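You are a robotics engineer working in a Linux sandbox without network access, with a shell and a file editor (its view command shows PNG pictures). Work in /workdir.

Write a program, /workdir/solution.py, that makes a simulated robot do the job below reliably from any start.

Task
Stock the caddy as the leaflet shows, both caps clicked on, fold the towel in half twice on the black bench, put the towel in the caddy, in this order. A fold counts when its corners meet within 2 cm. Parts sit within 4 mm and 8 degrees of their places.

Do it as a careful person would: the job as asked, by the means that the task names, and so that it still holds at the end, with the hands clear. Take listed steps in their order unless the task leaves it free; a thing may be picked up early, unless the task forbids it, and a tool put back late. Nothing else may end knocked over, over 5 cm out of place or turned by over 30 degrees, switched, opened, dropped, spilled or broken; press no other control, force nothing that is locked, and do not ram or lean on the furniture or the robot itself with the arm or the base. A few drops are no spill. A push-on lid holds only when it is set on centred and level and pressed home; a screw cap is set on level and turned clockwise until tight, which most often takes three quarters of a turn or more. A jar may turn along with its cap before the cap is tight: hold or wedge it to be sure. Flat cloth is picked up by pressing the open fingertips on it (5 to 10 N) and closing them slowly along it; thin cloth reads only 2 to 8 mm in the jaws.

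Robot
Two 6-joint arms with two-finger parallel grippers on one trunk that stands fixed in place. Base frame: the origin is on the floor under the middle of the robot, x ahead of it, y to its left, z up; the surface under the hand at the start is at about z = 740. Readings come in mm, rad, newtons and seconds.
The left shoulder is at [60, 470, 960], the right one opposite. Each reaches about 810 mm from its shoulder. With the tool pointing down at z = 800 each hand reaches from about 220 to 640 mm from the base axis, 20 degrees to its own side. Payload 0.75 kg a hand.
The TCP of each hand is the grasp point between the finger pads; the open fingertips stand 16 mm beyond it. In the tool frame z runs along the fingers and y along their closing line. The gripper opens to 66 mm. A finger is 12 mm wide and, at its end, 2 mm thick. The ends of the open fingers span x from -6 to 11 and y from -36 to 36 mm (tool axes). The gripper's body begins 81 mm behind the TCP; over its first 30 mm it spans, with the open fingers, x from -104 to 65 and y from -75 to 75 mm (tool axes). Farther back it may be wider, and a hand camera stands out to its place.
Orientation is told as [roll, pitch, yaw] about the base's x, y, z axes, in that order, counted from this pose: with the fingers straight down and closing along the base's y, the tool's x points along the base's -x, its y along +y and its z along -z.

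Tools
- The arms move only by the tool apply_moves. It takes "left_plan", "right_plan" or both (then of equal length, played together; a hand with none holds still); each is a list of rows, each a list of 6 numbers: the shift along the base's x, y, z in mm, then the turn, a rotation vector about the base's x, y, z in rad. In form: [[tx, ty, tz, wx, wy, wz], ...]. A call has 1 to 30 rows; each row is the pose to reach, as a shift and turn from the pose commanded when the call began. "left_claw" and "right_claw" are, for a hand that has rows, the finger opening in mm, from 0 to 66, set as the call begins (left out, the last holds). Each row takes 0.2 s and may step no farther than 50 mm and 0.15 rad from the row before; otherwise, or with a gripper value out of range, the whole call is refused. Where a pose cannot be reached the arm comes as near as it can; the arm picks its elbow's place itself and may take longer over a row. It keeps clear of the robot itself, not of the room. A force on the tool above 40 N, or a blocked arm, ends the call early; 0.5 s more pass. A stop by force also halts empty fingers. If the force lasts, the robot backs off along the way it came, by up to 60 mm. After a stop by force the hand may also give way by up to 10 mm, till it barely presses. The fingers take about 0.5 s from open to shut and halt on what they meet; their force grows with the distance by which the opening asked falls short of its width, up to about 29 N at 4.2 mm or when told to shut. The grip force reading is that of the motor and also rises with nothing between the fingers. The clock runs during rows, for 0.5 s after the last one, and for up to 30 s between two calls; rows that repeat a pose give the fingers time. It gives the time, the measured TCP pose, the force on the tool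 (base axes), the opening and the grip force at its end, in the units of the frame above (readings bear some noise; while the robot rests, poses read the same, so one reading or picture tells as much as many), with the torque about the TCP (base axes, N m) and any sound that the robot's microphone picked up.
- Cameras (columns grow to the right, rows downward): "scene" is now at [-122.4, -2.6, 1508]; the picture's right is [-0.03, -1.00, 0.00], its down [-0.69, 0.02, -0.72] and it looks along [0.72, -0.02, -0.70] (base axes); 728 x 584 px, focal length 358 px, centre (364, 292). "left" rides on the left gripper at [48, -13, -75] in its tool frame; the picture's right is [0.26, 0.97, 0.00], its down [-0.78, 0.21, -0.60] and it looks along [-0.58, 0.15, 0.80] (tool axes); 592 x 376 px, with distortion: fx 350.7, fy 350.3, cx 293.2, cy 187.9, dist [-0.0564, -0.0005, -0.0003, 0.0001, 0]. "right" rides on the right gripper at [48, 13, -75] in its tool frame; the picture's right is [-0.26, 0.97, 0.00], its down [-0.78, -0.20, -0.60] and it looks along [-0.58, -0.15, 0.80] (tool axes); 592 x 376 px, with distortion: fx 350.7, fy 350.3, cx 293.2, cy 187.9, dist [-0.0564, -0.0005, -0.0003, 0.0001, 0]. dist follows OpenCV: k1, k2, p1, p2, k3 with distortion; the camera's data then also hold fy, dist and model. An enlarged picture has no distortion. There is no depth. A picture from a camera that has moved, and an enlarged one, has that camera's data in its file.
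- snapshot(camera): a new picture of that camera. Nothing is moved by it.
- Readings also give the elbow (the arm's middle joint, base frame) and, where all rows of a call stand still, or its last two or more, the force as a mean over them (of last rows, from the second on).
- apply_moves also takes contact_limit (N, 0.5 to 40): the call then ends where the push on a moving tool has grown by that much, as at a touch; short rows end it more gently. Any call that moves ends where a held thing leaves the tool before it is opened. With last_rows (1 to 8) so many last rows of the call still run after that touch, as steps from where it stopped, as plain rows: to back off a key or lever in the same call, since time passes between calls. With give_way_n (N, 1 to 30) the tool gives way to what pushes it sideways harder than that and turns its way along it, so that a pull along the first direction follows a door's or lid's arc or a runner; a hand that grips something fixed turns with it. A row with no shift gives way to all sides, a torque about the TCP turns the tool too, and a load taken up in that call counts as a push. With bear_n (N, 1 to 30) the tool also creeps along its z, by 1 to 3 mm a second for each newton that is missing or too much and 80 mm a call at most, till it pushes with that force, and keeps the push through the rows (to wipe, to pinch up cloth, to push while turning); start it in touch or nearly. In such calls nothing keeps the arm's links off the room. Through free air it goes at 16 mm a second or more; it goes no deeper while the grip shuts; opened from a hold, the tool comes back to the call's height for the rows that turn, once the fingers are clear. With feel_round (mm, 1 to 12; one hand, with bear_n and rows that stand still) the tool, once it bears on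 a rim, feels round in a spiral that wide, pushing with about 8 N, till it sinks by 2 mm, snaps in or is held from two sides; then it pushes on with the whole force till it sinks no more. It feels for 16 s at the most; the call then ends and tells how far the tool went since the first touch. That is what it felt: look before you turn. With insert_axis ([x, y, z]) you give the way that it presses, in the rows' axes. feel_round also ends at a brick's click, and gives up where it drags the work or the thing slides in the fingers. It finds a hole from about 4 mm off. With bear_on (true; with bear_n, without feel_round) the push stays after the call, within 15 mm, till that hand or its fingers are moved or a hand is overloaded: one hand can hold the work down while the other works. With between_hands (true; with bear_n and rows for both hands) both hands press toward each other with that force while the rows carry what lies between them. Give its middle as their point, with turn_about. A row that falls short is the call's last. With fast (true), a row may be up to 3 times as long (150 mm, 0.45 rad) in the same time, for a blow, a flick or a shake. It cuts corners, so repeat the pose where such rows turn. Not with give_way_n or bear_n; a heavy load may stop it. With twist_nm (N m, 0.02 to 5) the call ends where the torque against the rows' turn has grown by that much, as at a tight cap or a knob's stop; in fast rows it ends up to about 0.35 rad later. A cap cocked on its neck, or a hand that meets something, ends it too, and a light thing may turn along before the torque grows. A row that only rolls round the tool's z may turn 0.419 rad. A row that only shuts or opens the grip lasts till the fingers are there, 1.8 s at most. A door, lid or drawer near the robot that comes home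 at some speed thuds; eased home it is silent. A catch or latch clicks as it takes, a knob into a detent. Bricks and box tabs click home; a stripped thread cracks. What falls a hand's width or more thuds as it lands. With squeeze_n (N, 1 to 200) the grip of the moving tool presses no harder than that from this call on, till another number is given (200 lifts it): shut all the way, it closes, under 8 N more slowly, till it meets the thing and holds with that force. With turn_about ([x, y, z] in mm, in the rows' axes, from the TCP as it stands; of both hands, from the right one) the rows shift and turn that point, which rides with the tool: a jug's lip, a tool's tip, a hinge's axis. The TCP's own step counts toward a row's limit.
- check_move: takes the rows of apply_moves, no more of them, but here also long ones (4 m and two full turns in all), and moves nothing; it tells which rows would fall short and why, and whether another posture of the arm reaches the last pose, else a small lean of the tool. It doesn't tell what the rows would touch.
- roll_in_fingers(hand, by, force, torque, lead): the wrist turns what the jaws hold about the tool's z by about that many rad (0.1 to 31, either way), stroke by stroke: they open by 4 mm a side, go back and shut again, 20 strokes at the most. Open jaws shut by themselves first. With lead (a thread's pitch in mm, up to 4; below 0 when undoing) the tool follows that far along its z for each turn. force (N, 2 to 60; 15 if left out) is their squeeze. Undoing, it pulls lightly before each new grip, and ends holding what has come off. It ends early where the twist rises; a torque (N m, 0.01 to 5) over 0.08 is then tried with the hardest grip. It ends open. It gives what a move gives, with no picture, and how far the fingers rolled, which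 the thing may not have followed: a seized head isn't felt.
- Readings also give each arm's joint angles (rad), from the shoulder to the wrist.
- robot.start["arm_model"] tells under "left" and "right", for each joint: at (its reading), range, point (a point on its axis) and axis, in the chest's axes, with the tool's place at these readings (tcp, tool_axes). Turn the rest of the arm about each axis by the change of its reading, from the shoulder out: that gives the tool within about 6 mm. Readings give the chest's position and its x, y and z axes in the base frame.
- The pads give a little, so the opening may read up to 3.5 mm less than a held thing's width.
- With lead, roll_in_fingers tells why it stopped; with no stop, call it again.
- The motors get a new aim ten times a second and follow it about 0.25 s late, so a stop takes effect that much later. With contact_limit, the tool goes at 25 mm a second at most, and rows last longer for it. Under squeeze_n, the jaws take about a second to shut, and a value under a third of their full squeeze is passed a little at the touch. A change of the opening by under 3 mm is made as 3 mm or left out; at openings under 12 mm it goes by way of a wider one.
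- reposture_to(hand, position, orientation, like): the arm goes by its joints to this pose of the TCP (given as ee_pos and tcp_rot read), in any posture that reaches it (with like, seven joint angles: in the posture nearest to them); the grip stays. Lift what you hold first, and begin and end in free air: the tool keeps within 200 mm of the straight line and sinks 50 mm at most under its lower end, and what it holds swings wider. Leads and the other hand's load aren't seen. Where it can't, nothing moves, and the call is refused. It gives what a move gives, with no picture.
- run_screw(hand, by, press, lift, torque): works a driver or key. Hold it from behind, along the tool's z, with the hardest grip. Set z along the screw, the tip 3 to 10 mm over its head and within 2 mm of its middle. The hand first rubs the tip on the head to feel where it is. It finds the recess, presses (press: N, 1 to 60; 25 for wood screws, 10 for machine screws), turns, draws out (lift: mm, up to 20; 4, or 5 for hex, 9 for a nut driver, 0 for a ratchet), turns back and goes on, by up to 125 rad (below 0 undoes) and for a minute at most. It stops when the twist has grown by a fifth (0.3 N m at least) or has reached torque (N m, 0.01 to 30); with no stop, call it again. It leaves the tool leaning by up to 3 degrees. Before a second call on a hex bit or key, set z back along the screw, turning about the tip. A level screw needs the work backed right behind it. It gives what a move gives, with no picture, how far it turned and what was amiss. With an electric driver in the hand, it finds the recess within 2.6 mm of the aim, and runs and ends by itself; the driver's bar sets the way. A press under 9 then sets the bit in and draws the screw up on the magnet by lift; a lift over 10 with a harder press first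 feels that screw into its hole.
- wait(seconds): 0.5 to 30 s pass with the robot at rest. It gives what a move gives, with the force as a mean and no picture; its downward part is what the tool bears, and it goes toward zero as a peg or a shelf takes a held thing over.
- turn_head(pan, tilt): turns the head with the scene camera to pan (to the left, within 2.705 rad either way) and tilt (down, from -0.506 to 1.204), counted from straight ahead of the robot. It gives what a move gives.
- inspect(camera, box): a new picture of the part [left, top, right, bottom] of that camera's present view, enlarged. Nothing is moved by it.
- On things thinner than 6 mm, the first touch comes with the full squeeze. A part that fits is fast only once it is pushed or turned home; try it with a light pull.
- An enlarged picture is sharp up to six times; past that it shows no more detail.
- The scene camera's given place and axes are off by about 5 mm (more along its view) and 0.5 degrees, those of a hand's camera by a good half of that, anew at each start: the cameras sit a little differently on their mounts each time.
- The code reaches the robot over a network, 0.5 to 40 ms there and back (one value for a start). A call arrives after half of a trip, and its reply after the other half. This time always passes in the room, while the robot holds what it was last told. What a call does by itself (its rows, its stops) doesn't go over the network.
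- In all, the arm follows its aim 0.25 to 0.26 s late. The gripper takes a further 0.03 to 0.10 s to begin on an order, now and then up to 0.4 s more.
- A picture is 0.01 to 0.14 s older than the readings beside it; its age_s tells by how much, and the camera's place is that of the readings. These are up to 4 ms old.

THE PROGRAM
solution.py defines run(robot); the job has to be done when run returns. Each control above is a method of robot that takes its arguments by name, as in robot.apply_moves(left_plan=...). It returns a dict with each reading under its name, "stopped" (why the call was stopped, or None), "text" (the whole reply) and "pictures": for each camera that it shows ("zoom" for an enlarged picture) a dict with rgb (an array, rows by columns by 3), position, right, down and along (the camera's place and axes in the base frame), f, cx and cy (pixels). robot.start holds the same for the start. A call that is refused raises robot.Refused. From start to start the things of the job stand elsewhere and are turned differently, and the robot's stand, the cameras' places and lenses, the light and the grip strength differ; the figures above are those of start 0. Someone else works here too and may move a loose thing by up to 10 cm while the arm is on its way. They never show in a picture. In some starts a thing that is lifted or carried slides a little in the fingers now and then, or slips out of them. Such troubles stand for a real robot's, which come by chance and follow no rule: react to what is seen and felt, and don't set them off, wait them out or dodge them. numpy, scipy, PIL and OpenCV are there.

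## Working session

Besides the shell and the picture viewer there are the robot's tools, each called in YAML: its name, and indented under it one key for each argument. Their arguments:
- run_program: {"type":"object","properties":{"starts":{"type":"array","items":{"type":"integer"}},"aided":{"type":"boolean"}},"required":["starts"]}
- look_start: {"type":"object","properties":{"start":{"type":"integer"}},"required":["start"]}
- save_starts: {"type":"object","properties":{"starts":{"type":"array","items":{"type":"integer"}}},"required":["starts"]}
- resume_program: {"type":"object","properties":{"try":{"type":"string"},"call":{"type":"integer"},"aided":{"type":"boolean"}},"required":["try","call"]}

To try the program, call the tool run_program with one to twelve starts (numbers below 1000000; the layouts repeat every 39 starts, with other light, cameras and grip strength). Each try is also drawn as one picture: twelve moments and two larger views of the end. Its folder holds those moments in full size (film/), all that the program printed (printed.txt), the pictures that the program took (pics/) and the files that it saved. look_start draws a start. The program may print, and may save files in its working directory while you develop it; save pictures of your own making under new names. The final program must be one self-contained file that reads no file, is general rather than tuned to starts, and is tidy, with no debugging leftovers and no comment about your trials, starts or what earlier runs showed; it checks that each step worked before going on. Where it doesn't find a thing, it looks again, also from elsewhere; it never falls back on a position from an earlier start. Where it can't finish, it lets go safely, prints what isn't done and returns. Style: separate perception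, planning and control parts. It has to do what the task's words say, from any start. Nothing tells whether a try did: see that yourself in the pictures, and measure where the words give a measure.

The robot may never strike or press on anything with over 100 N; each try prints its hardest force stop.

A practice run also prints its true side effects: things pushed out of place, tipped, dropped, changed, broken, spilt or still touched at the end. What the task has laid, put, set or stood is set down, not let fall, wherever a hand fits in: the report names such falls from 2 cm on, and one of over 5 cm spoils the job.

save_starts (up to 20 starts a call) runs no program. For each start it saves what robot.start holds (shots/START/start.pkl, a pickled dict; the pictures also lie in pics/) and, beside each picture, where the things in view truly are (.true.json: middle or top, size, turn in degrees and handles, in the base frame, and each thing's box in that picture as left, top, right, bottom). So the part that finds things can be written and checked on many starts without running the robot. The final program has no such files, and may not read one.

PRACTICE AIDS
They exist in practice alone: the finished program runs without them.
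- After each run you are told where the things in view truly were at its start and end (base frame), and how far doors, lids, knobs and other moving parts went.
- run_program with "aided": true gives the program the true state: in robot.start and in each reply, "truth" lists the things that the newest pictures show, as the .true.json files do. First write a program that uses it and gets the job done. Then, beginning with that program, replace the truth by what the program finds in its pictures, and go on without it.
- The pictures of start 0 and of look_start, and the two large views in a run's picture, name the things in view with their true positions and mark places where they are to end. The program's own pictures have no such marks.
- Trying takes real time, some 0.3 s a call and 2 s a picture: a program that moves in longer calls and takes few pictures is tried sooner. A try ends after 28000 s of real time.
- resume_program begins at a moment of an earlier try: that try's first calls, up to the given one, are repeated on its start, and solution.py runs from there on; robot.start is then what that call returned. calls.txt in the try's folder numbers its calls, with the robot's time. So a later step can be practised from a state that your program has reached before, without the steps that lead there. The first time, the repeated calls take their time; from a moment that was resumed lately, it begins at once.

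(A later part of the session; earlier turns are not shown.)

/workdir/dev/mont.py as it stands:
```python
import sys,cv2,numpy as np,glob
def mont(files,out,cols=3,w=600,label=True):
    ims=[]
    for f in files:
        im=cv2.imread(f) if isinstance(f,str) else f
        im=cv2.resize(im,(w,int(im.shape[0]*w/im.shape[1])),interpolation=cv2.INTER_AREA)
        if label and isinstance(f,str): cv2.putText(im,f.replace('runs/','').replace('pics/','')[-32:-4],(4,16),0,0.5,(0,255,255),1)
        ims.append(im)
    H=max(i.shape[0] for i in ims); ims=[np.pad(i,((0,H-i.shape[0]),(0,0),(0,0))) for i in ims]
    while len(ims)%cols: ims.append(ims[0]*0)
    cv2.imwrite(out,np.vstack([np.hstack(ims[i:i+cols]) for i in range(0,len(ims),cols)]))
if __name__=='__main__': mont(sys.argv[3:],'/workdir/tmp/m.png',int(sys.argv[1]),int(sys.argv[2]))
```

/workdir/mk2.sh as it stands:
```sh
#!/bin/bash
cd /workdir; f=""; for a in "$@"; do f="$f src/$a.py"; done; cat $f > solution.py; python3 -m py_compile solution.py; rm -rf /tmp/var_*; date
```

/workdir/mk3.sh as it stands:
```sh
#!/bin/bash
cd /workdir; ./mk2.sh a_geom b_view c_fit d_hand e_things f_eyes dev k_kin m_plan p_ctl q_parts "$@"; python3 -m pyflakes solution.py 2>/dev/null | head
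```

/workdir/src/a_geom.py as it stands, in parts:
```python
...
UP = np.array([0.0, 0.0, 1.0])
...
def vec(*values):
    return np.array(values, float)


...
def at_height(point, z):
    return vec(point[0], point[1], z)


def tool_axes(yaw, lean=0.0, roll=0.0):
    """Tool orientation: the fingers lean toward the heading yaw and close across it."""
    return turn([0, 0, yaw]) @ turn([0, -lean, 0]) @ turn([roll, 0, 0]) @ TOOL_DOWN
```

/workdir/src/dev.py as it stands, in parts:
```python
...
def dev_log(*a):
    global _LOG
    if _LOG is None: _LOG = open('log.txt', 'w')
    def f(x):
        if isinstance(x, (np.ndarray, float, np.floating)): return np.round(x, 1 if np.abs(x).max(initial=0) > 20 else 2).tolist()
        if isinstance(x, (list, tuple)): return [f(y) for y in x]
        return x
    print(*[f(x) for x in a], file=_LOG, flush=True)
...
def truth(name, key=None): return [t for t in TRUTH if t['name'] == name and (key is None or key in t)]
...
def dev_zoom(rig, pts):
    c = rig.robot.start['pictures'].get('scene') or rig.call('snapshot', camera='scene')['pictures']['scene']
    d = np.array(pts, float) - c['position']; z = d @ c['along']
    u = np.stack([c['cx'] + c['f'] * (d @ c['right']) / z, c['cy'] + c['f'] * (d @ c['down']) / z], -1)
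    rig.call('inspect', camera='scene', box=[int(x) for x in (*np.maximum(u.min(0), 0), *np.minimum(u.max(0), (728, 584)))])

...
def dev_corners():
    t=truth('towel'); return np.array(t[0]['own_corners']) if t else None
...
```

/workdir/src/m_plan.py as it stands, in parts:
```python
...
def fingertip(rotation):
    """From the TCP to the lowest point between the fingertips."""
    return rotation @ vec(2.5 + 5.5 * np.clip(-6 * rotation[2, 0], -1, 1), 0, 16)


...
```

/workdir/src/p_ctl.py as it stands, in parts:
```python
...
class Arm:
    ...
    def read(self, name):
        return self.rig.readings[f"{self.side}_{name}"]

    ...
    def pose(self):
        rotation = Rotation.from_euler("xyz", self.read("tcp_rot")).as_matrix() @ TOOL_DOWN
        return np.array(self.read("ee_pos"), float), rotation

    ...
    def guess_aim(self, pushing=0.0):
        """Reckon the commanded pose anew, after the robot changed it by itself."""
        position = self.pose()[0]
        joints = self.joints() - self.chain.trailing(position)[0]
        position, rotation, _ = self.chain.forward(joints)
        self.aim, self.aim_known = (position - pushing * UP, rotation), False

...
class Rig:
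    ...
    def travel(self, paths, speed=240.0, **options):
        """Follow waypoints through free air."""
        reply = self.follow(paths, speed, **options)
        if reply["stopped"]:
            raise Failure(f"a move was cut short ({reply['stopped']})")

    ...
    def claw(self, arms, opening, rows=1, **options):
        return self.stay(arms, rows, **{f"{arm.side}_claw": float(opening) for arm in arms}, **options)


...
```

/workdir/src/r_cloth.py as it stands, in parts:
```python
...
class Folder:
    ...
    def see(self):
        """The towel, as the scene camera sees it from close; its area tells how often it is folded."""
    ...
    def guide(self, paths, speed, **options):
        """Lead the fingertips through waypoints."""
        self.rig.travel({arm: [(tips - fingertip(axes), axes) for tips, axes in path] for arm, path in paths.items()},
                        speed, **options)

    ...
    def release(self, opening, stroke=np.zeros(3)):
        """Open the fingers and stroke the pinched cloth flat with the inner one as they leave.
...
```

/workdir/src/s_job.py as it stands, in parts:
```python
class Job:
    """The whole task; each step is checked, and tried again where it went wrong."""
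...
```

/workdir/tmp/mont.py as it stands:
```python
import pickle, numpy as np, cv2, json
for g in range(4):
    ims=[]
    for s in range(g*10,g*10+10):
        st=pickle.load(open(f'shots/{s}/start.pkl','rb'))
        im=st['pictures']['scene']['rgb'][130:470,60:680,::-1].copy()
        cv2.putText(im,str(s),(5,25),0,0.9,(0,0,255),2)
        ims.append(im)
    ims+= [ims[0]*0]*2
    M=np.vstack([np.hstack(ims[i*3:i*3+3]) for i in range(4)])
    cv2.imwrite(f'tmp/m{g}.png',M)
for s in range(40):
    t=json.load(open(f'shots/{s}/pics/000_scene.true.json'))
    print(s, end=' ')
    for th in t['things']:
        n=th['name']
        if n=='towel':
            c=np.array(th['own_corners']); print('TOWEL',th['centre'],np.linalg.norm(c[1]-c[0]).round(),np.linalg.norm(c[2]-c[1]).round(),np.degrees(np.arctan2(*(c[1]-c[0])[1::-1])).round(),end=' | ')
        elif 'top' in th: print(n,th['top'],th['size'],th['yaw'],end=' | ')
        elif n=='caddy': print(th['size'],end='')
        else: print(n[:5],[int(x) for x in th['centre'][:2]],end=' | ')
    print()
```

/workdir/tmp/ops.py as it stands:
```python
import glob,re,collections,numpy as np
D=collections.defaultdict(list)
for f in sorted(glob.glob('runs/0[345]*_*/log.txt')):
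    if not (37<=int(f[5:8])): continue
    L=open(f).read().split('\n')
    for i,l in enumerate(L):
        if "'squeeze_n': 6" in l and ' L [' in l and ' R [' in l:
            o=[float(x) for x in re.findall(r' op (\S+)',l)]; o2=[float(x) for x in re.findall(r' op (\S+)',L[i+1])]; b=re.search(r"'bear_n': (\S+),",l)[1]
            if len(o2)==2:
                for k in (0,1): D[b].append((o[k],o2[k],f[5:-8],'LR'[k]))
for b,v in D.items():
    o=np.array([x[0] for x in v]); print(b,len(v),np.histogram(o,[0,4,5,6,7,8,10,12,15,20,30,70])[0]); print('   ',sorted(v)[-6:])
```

resume_program:
  try: "054_start1"
  call: 110
  aided: true

```text
start 1: the program crashed; ended at 225 s after 29 calls; force stops 0; side effects: caddy towel is still touched; picture: runs/059_start1/film.png
truly, at the start (base frame, mm): round brush middle [244.0, 275.0, 768.0], turned 168.0 degrees; red tape roll middle [540.0, 407.0, 749.0], turned -113.0 degrees; blue tape roll middle [335.0, 242.0, 749.0], turned -109.0 degrees; waste bag roll middle [310.0, 405.0, 770.0], turned 28.0 degrees; peg cap middle [614.0, 235.0, 748.0], turned -56.0 degrees; peg cap middle [620.0, 350.0, 748.0], turned 21.0 degrees; towel middle [419.0, -24.0, 743.0], its own corners [[274.0, 190.0, 743.0], [261.0, -212.0, 743.0], [557.0, -231.0, 743.0], [571.0, 170.0, 743.0]], 100% lying open; black bench top [514.0, -30.0, 740.0], turned 0.0 degrees; caddy top [360.0, -375.0, 744.0], turned -90.0 degrees; caddy middle [398.0, -375.0, 790.0], turned -90.0 degrees
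truly, at the end (base frame, mm): round brush middle [244.0, 275.0, 768.0], turned 168.0 degrees; red tape roll middle [407.0, 513.0, 749.0], turned -115.0 degrees; blue tape roll middle [464.0, 516.0, 749.0], turned -109.0 degrees; waste bag roll middle [345.0, 513.0, 770.0], turned 29.0 degrees; peg cap middle [614.0, 235.0, 748.0], turned -56.0 degrees; peg cap middle [620.0, 350.0, 748.0], turned 21.0 degrees; towel middle [366.0, -437.0, 849.0], its own corners [[449.0, -297.0, 747.0], [362.0, -422.0, 928.0], [268.0, -515.0, 908.0], [460.0, -319.0, 750.0]], 26% lying open; black bench top [514.0, -30.0, 740.0], turned 0.0 degrees; caddy top [360.0, -375.0, 744.0], turned -90.0 degrees; caddy middle [398.0, -375.0, 790.0], turned -90.0 degrees; leaflet middle [713.0, -358.0, 873.0], turned -93.0 degrees
Traceback (most recent call last):
  File "solution.py", line 2136, in run
    F.advance(); dev_step('second',job)
    ~~~~~~~~~^^
  File "solution.py", line 2042, in advance
    self.fold_across(towel)
    ~~~~~~~~~~~~~~~~^^^^^^^
  File "solution.py", line 1979, in fold_across
    goal = goal + self.corrections({arm: (goal, -left, heading(ahead))}, 2)[arm]
                  ~~~~~~~~~~~~~~~~^^^^^^^^^^^^^^^^^^^^^^^^^^^^^^^^^^^^^^^^^
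  File "solution.py", line 1828, in corrections
    return {arm: (self.edge_by_hand(arm, point, outward, layers) - point) * [1, 1, 0]
                  ~~~~~~~~~~~~~~~~~^^^^^^^^^^^^^^^^^^^^^^^^^^^^^
  File "solution.py", line 1821, in edge_by_hand
    found = Towel(self.eyes.hand(arm), layers).edge(edge, outward, span=24)
  File "solution.py", line 651, in edge
    raise Failure("the towel's edge is not where it should be")
<run_path>.Failure: the towel's edge is not where it should be
```

```bash
cd /workdir; grep -h "RES\|apply" runs/059_*/log.txt | cut -c1-200 | head -12;  grep -h "RES" runs/059_*/log.txt | tail -6; python3 dev/mont.py 3 600 $(ls runs/057_start1/p/*zoom.png) $(ls runs/059_start1/p/*zoom.png | sed -n '2p')
```

```text
RES 1
 # 2 168.5 apply R [364.4, -26.5, 761.5] F [2.5, 1.8, 5.1] op 23.7 {'right_claw': 24.0} 
 # 3 170.2 apply R [318.2, -63.2, 784.4] F [4.6, 19.4, -4.7] op 24.6  
RES tug 27.1
 # 4 175.0 apply R [370.2, -32.4, 778.8] F [-4.9, 0.3, 2.8] op 23.7  
 # 5 176.7 apply R [360.0, -61.1, 805.7] F [6.5, 28.3, -4.7] op 21.9  
RES tug 41.8
 # 6 183.5 apply R [391.8, -64.7, 778.0] F [-5.9, -3.6, 1.5] op 24.9  
 # 7 184.8 apply R [394.5, -64.3, 776.6] F [-8.2, -7.4, 2.8] op 24.9  
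 # 8 186.5 apply R [367.5, -75.9, 803.3] F [6.1, 18.0, -4.6] op 25.8  
 # 9 187.8 apply R [371.2, -86.7, 832.9] F [1.8, 8.6, -6.4] op 60.6 {'right_claw': 60.0} 
 # 10 189.0 apply L [361.8, 330.5, 759.0] F [-0.3, 0.2, 2.3] op 23.7 {'left_claw': 24.0} 
RES 1
RES tug 27.1
RES tug 41.8
RES F1 [11.0, -22.0] [-94.0, -93.0]
```

View /workdir/tmp/m.png

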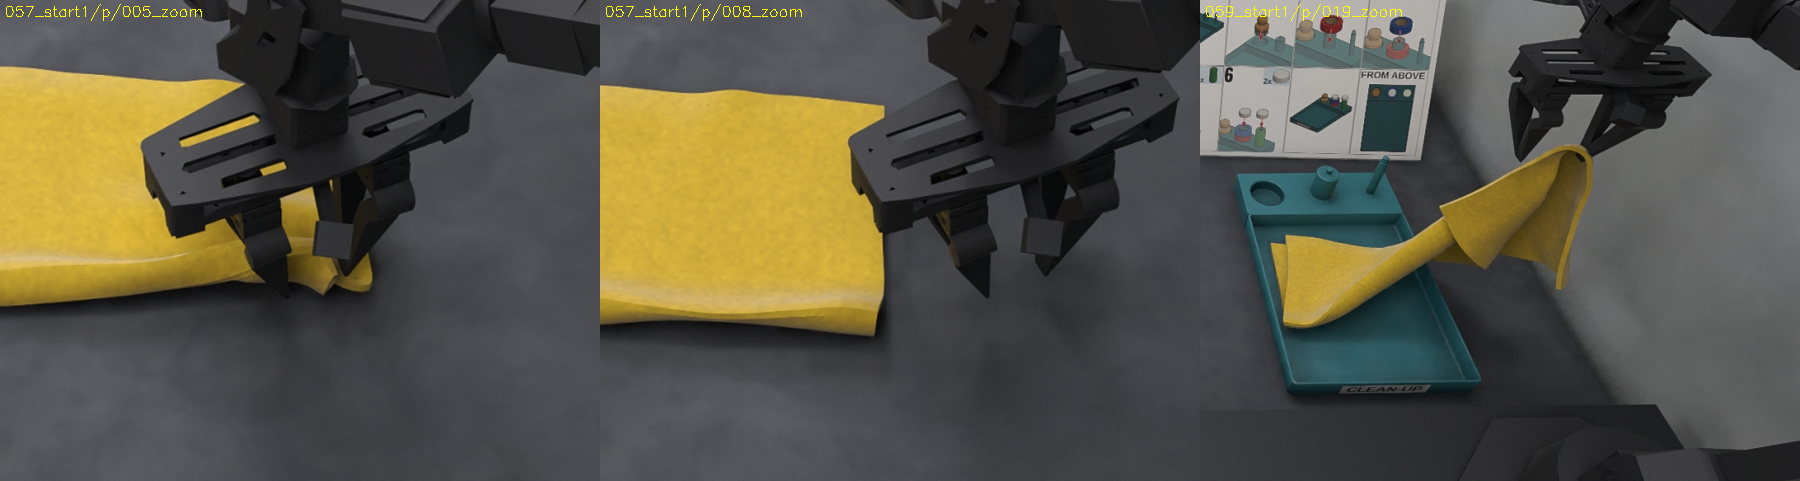

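```bash
cd /workdir; cat > src/x_u.py <<'E'
X=vec(1,0,0); Y=vec(0,1,0)
def run(robot):
    job=Job(robot); rig=job.rig; F=job.folder; L,R=rig.left,rig.right; A=[L,R]; st=job.stocker
    def show(tag):
        dev_zoom(rig,[[280,120,740],[280,-160,740],[480,120,830],[480,-160,830]]); dev_log('PICU',rig.calls)
        D=dev_corners(); dev_log('RES',tag,D[1:3,:2],truth('towel')[0]['top_z'],R.read('force'),R.pose()[0],L.read('force'))
        return L.read('force')[1]>-4
    rig.claw([R],24,2)
    p,ax=R.pose(); tips=p+fingertip(ax)
    rig.travel({R:[(p+[-22,0,0],ax),(p+[-34,-50,25],ax)]},110); show('exit')
    F.guide({R:[(at_height(tips-45*Y,754),tool_axes(np.pi/2))]},100); show('low')
    for yaw in (-1.2,1.2,-1.2):
        F.guide({R:[(at_height(tips-55*Y,754),tool_axes(np.pi/2+yaw))]},150)
        if show('yaw'): return
    rig.claw([R],0,2); rig.claw([R],40,2)
    if show('regrip'): return
    F.guide({R:[(at_height(tips,738),tool_axes(np.pi/2-1.2)),(at_height(tips-70*Y,738),tool_axes(np.pi/2-1.2))]},60); show('wipe')
E
./mk3.sh r_cloth x_v s_job x_u
```

```text
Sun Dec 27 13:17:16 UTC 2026
```

resume_program:
  try: "054_start1"
  call: 110
  aided: true

```text
start 1: the program crashed; ended at 193 s after 22 calls; force stops 0; side effects: caddy towel is still touched; picture: runs/060_start1/film.png
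truly, at the start (base frame, mm): round brush middle [244.0, 275.0, 768.0], turned 168.0 degrees; red tape roll middle [540.0, 407.0, 749.0], turned -113.0 degrees; blue tape roll middle [335.0, 242.0, 749.0], turned -109.0 degrees; waste bag roll middle [310.0, 405.0, 770.0], turned 28.0 degrees; peg cap middle [614.0, 235.0, 748.0], turned -56.0 degrees; peg cap middle [620.0, 350.0, 748.0], turned 21.0 degrees; towel middle [419.0, -24.0, 743.0], its own corners [[274.0, 190.0, 743.0], [261.0, -212.0, 743.0], [557.0, -231.0, 743.0], [571.0, 170.0, 743.0]], 100% lying open; black bench top [514.0, -30.0, 740.0], turned 0.0 degrees; caddy top [360.0, -375.0, 744.0], turned -90.0 degrees; caddy middle [398.0, -375.0, 790.0], turned -90.0 degrees
truly, at the end (base frame, mm): round brush middle [238.0, 264.0, 768.0], turned 166.0 degrees; blue tape roll middle [464.0, 516.0, 749.0], turned -109.0 degrees; waste bag roll middle [345.0, 513.0, 770.0], turned 29.0 degrees; peg cap middle [614.0, 235.0, 748.0], turned -56.0 degrees; peg cap middle [620.0, 350.0, 748.0], turned 21.0 degrees; towel middle [430.0, 98.0, 748.0], its own corners [[489.0, 312.0, 743.0], [482.0, -91.0, 743.0], [486.0, -108.0, 745.0], [495.0, 293.0, 748.0]], 50% lying open; black bench top [514.0, -30.0, 740.0], turned 0.0 degrees; caddy top [360.0, -375.0, 744.0], turned -90.0 degrees; caddy middle [398.0, -375.0, 790.0], turned -90.0 degrees
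Traceback (most recent call last):
  File "solution.py", line 2146, in run
    F.guide({R:[(at_height(tips,738),tool_axes(np.pi/2-1.2)),(at_height(tips-70*Y,738),tool_axes(np.pi/2-1.2))]},60); show('wipe')
    ~~~~~~~^^^^^^^^^^^^^^^^^^^^^^^^^^^^^^^^^^^^^^^^^^^^^^^^^^^^^^^^^^^^^^^^^^^^^^^^^^^^^^^^^^^^^^^^^^^^^^^^^^^^^^^^^
  File "solution.py", line 1804, in guide
    self.rig.travel({arm: [(tips - fingertip(axes), axes) for tips, axes in path] for arm, path in paths.items()},
    ~~~~~~~~~~~~~~~^^^^^^^^^^^^^^^^^^^^^^^^^^^^^^^^^^^^^^^^^^^^^^^^^^^^^^^^^^^^^^^^^^^^^^^^^^^^^^^^^^^^^^^^^^^^^^^
  File "solution.py", line 1182, in travel
    raise Failure(f"a move was cut short ({reply['stopped']})")
<run_path>.Failure: a move was cut short (stopped in row 11 (right hand): the arm was blocked; the commanded pose is now the measured one)
```

```bash
cd /workdir; grep -h "RES" runs/060_*/log.txt | cut -c1-300; python3 dev/mont.py 4 450 $(ls runs/060_start1/p/*zoom.png | tail -8)
```

```text
RES exit [[447.0, -71.0], [463.0, -84.0]] 792.0 [4.6, 19.7, -4.8] [317.4, -63.0, 784.1] [-1.3, -8.2, -0.2]
RES low [[450.0, -68.0], [466.0, -80.0]] 771.0 [-6.8, 1.8, 4.0] [361.7, -63.8, 768.7] [-1.4, -8.9, -1.4]
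RES yaw [[454.0, -77.0], [469.0, -90.0]] 773.0 [4.7, 28.7, -3.1] [361.2, -62.9, 775.7] [0.1, -14.6, 1.2]
RES yaw [[464.0, -75.0], [481.0, -87.0]] 772.0 [6.0, 23.4, -3.4] [381.0, -96.4, 769.3] [-0.9, -12.9, 0.2]
RES yaw [[476.0, -82.0], [491.0, -94.0]] 771.0 [2.4, 23.4, -1.2] [368.5, -71.0, 768.7] [-0.6, -18.0, -1.4]
RES regrip [[478.0, -84.0], [491.0, -100.0]] 771.0 [2.4, 25.1, 0.2] [364.4, -67.5, 769.3] [-1.2, -18.7, -0.5]
```

```bash
cd /workdir; sed -n 103,107p runs/054_start1/calls.txt; cat > src/x_u.py <<'E'
def run(robot):
    job=Job(robot); rig=job.rig; F=job.folder; L,R=rig.left,rig.right; st=job.stocker
    dev_log('RES op',L.opening,R.opening)
    for a in (L,R): a.guess_aim(5)
    F.holding=[R,L]; F.unhook=lambda a,h,s: dev_log('RES tug',a.read('force'),h.read('force'))
    F.guide({a:[(a.pose()[0]+fingertip(a.pose()[1])+3*UP,a.pose()[1])] for a in (L,R)},60)
    F.release(54); t,_=F.see(); dev_log('RES',dev_corners())
E
./mk3.sh r_cloth x_v s_job x_u; cat >> tmp/ops.py <<'E'
print(np.histogram([x[1] for x in D['5']],[0,3,4,5,6,6.5,7,7.5,8,9,20]))
E
python3 tmp/ops.py | tail -2
```

```text
103 149.9 s apply_moves
104 155.6 s apply_moves
105 157.0 s apply_moves
106 158.3 s apply_moves
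107 159.0 s reposture_to
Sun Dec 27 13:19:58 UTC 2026
    [(13.6, 6.0, '044_start19', 'R'), (15.2, 6.8, '044_start19', 'L')]
(array([ 2, 14, 83, 17, 12, 11,  5, 12, 22,  4]), array([ 0. ,  3. ,  4. ,  5. ,  6. ,  6.5,  7. ,  7.5,  8. ,  9. , 20. ]))
```

resume_program:
  try: "054_start1"
  call: 105
  aided: true

```text
start 1: the program ran to its end; ended at 183 s after 14 calls; force stops 0; side effects: caddy towel is still touched; picture: runs/061_start1/film.png
truly, at the start (base frame, mm): round brush middle [244.0, 275.0, 768.0], turned 168.0 degrees; red tape roll middle [540.0, 407.0, 749.0], turned -113.0 degrees; blue tape roll middle [335.0, 242.0, 749.0], turned -109.0 degrees; waste bag roll middle [310.0, 405.0, 770.0], turned 28.0 degrees; peg cap middle [614.0, 235.0, 748.0], turned -56.0 degrees; peg cap middle [620.0, 350.0, 748.0], turned 21.0 degrees; towel middle [419.0, -24.0, 743.0], its own corners [[274.0, 190.0, 743.0], [261.0, -212.0, 743.0], [557.0, -231.0, 743.0], [571.0, 170.0, 743.0]], 100% lying open; black bench top [514.0, -30.0, 740.0], turned 0.0 degrees; caddy top [360.0, -375.0, 744.0], turned -90.0 degrees; caddy middle [398.0, -375.0, 790.0], turned -90.0 degrees
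truly, at the end (base frame, mm): round brush middle [244.0, 275.0, 768.0], turned 168.0 degrees; red tape roll middle [407.0, 513.0, 749.0], turned -115.0 degrees; blue tape roll middle [464.0, 516.0, 749.0], turned -109.0 degrees; waste bag roll middle [345.0, 513.0, 770.0], turned 29.0 degrees; peg cap middle [614.0, 235.0, 748.0], turned -56.0 degrees; peg cap middle [620.0, 350.0, 748.0], turned 21.0 degrees; towel middle [362.0, -437.0, 842.0], its own corners [[303.0, -272.0, 774.0], [273.0, -517.0, 916.0], [250.0, -500.0, 904.0], [491.0, -373.0, 789.0]], 36% lying open; black bench top [514.0, -30.0, 740.0], turned 0.0 degrees; caddy top [360.0, -375.0, 744.0], turned -90.0 degrees; caddy middle [398.0, -375.0, 790.0], turned -90.0 degrees; leaflet middle [713.0, -358.0, 873.0], turned -93.0 degrees
```

```bash
cd /workdir; grep -h "RES" runs/061_*/log.txt | cut -c1-300
```

```text
RES op 3.6 8.4
RES tug [6.3, 12.2, -3.5] [4.9, -7.8, -2.3]
RES [[303.0, -272.0, 774.0], [273.0, -517.0, 916.0], [250.0, -500.0, 904.0], [491.0, -373.0, 789.0]]
```

```bash
cd /workdir; for r in 043_start140 043_start23 044_start19; do grep -B6 "^RES op 0\.[07] " runs/$r/log.txt | grep "squeeze\|pressed\|RES" | cut -c1-220; done; for r in runs/043_*; do echo $(grep -m1 "^RES" $r/log.txt) $(grep "^RES op" $r/log.txt | cut -d' ' -f3,4 | tr '\n' ' '); done; cat src/x_pk.py | head -60
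```

```text
pressed [1.13, -1.78, -1.1] [1.29, 0.05, -3.4]
 # 10 17.1 apply L [440.3, 139.4, 760.6] F [-5.7, 3.6, 7.6] op 0.0 R [420.0, -209.3, 759.3] F [0.5, 0.6, 7.3] op 4.8 {'squeeze_n': 6, 'bear_n': 5, 'insert_axis': [0.0, 0.0, -1.0], 'left_claw': 0.0, 'right_claw': 0.0} 
 # 11 18.1 apply L [440.7, 139.2, 760.5] F [-4.8, 3.0, 9.0] op 0.0 R [419.8, -209.4, 759.3] F [-2.4, -1.0, 8.2] op 4.0 {'left_claw': 0.0, 'right_claw': 0.0, 'squeeze_n': 200, 'bear_n': 5, 'insert_axis': [0.0, 0.0, -1.0]}
RES op 0.0 4.0
pressed [0.73, -1.2, -1.6] [1.02, 0.24, -3.5]
 # 79 104.6 apply L [479.3, 127.8, 763.2] F [-1.9, 1.4, 2.5] op 10.1 R [428.2, -205.3, 759.7] F [0.3, 0.3, 2.7] op 30.4 {'squeeze_n': 6, 'bear_n': 9, 'insert_axis': [0.0, 0.0, -1.0], 'left_claw': 0.0, 'right_claw': 0.0} 
 # 80 105.5 apply L [482.0, 125.6, 763.4] F [-1.9, -0.4, 4.9] op 1.0 R [430.4, -203.6, 759.6] F [-3.2, -3.2, 8.4] op 5.2 {'left_claw': 0.0, 'right_claw': 0.0, 'squeeze_n': 200, 'bear_n': 9, 'insert_axis': [0.0, 0.0, -1.0
RES op 0.7 4.5
pressed [-1.25, 0.22, -3.1] [3.12, 2.33, -2.4]
 # 435 435.1 apply L [484.9, 140.9, 762.1] F [3.3, -3.7, 8.4] op 0.0 R [460.5, -213.3, 760.3] F [-3.3, -1.4, 8.3] op 8.0 {'squeeze_n': 6, 'bear_n': 5, 'insert_axis': [0.0, 0.0, -1.0], 'left_claw': 0.0, 'right_claw': 0.0}
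 # 436 436.0 apply L [484.9, 140.9, 762.1] F [3.9, -2.8, 8.9] op 0.0 R [460.6, -213.2, 760.3] F [-3.4, -1.1, 8.2] op 8.0 {'left_claw': 0.0, 'right_claw': 0.0, 'squeeze_n': 200, 'bear_n': 5, 'insert_axis': [0.0, 0.0, -1.0
RES op 0.0 4.4
RES 5 22 3.6 3.9 3.9 4.5 3.6 4.5 3.6 4.8 3.6 3.9 3.6 4.8 3.9 4.5 3.6 4.2 3.9 4.2 3.6 4.5 3.9 4.5 3.6 4.5 3.6 6.6 3.6 4.5
RES 9 22 3.8 4.5 3.8 4.5 4.5 4.5 3.5 4.5 3.8 4.2 4.8 4.5 4.2 4.2 4.8 6.1 3.8 4.5 5.4 4.2 6.7 4.2 4.2 4.2 5.8 4.5
RES 5 0 0.0 4.0 4.0 4.0 5.3 5.1 4.2 4.0 4.0 4.2 4.0 5.1 4.2 4.2 4.2 5.9 4.2 6.1 4.0 4.0 4.0 4.0 5.5 4.0 5.7 4.2 5.3 4.2
RES 14 0 6.0 4.1 3.9 4.1 3.9 3.7 3.9 5.8 4.4 6.0 3.5 4.6 4.1 4.1 3.9 6.2 4.4 4.4 4.1 5.8 6.9 6.2
RES 9 22 3.8 4.2 0.7 4.5 7.3 4.5 4.2 4.2 3.8 4.2 5.9 4.5 5.6 4.5 5.9 4.9 5.9 4.2 3.8 4.5 4.2 4.5 3.8 4.5
RES 14 0 5.5 4.0 5.5 4.2 5.7 4.0 5.5 5.9 6.1 4.2 4.2 5.5 4.2 4.2 5.7 3.8 4.2 3.8 4.2 5.5 5.9 3.8 4.2 4.4 4.2 4.0 5.9 4.0
RES 5 22 5.5 4.4 3.7 4.4 4.0 4.4 4.0 4.8 3.7 4.8 4.0 4.4 3.7 4.8 5.7 4.6 4.0 4.4 3.7 4.2 3.7 4.4 4.0 4.4 3.7 6.6 3.7 4.4
RES 9 0 6.4 4.2
RES 3 0 4.5 3.8 6.2 4.0 4.2 4.0 4.2 5.8 4.2 5.1 4.2 3.5 4.2 4.2 5.6 4.0 4.2 6.2 4.2 4.2 4.2 6.2 4.2 6.1 4.2 4.2 5.4 4.2
RES 9 0 3.8 5.1 3.4 5.5 6.0 4.0 3.8 4.0 3.9 5.8 5.4 4.0 5.7 4.0 4.0 4.0 5.5 4.0 3.8 4.0 3.8 4.5 4.0 4.2 3.8 4.0 3.8 4.0
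RES 3 0 4.2 4.0 4.4 6.3 4.2 4.2 4.4 4.4 4.4 4.4 4.4 4.4 4.2 4.2 4.4 4.2 4.2 4.4 4.4 4.2 4.4 4.4 6.3 4.2 4.2 6.5 4.2 4.2
RES 5 0 3.4 4.6 4.6 4.2 4.6 4.2 4.6 4.6 4.6 6.5 4.6 4.6 4.6 4.2 4.2 4.6 4.6 4.2 4.6 4.2 4.2 4.6 4.6 4.6 4.6 4.6 4.6 4.6
dg=np.radians; X=vec(1,0,0); Y=vec(0,1,0)
def clear2(rig):
    L=rig.left; k=0
    rig.call('snapshot',camera='scene')
    for t in sorted([t for t in TRUTH if 'size' in t and 'centre' in t and t['name'] not in('caddy','leaflet')],key=lambda t:-t['size'][2]):
        c=np.array(t['centre'])
        if 315<c[0]<560 and c[1]<385:
            r=tool_axes(0); g=at_height(c,740+max(20,t['size'][2]-15)); h=vec(400+70*k,490,g[2]+1); k+=1
            rig.follow({L:[(g+90*UP,r),(g,r)]},left_claw=66,speed=240); rig.claw([L],0,2)
            rig.follow({L:[(g+75*UP,r),(h+75*UP,r),(h,r)]},speed=240); rig.claw([L],66,1); rig.move(L,h+80*UP,speed=240)
def fold1(rig,y0,off,t0,t1,top=12,extra=25,xc=370):
    A=list(rig.arms.values()); L,R=rig.left,rig.right; sg={L:1,R:-1}
    rig.follow({a:[(vec(380,SIDES[a.side]*300,930),tool_axes(0))] for a in A},speed=240)
    C=corners(rig); mid={L:(C[0]+C[3])/2,R:(C[1]+C[2])/2}; n=unit(mid[L]-mid[R]); yaw=heading(n)-np.pi/2
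    S={a:(mid[a]-sg[a]*n*16+off*X,tool_axes(yaw-sg[a]*np.pi/2)) for a in A}
    if not pinch(rig,S,54,9): return
    tips(rig,{a:[(at_height(S[a][0],900),S[a][1])] for a in A},speed=80)
    w=norm(S[L][0]-S[R][0])/2
    lay(rig,{a:(vec(xc,y0+sg[a]*w,0),turn([0,-dg(t0),0])@tool_axes(-sg[a]*np.pi/2)) for a in A},135,-X,dg(t1),740,top,extra)
    away(rig,A,-X); C=corners(rig); dev_zoom(rig,[[300,y0+240,740],[300,y0-240,740],[540,y0+240,760],[540,y0-240,760]])
    dev_log('RES F1',(C[3]-C[0])[:2],(C[2]-C[1])[:2],'at',C[0],C[1]); return C
def need_lean(arm,p,yaw,roll=0,most=0.955):
    for l in np.arange(0,1,0.02):
        r=tool_axes(yaw,l,roll)
        if arm.chain.stretch(p-TIP(r),r)<most: break
    return l
def fold2(rig,C,op=60,reach=46,inset=55,rho=6,rise=90,end=12,back=20):
    L=rig.left; n=unit(C[0]+C[3]-C[1]-C[2]); d=np.cross(UP,n); y=heading(n)-np.pi/2
    e=(C[0]+C[3])/2+d*inset; t=(C[1]+C[2])/2+d*inset
    r=turn(np.cross(UP,n)*dg(rho))@tool_axes(y)
    if not pinch(rig,{L:(e+n*(op/2-reach),r)},op,12,top=750): return
    p=L.pose()[0]+TIP(r); E=at_height(t+n*(reach+back),758+end); P=[]; lean=need_lean(L,E,y)
    for s in np.linspace(.05,1,20):
        q=p+(E-p)*s; q[2]=np.interp(s,[0,.2,.5,.88,1],[p[2],750+rise,750+rise,758+end+4,758+end]); P.append((q,tool_axes(y,lean*s)))
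    tips(rig,{L:P},speed=90)
    rig.claw([L],30,2)
    p,r=L.pose(); rig.follow({L:[(p-n*30,r),(p-n*30+60*UP,r)]},speed=60)
    away(rig,[L],X*0); H=corners(rig); m=H.mean(0); dev_zoom(rig,[m+[-190,240,-20],m+[-190,-40,-20],m+[40,240,20],m+[40,-40,20]])
    dev_log('RES F2',round(lean,2),spread(H),(H-H[1])[[0,2,3],:2],'at',H[1]); return H,n
def straddle(rig,H,n,op,depth,force,slow,lean=0):
    R=rig.right; u=unit(n+np.cross(UP,n)); K=H.mean(0); r=tool_axes(heading(u),dg(lean))
    rig.follow({R:[(at_height(K,900),r)]},speed=240)
    G=at_height(K+u*depth,746)-TIP(r)
    rig.follow({R:[(G+50*UP,r),(G+28*UP,r)]},right_claw=op); rig.settle({R:(G+28*UP,r)})
    rig.follow({R:[(G-4*UP,r)]},speed=60); rig.stay([R],4,bear_n=force,insert_axis=[0,0,-1]); T=R.pose()[0]; rig.call('snapshot',camera='right')
    rig.claw([R],0,8,bear_n=force,squeeze_n=slow,insert_axis=[0,0,-1]); rig.claw([R],0,1,squeeze_n=200); rig.call('snapshot',camera='right')
    P=R.pose()[0]; rig.follow({R:[(P+[0,0,40],r)]},speed=60); rig.anchor(R)
    Q=corners(rig)-R.pose()[0]-TIP(r); dev_log('RES str',(T-G).round(),'op',R.opening,(Q@np.array([u,np.cross(UP,u),UP]).T).round()); rig.call('snapshot',camera='right')
    return u,r
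```

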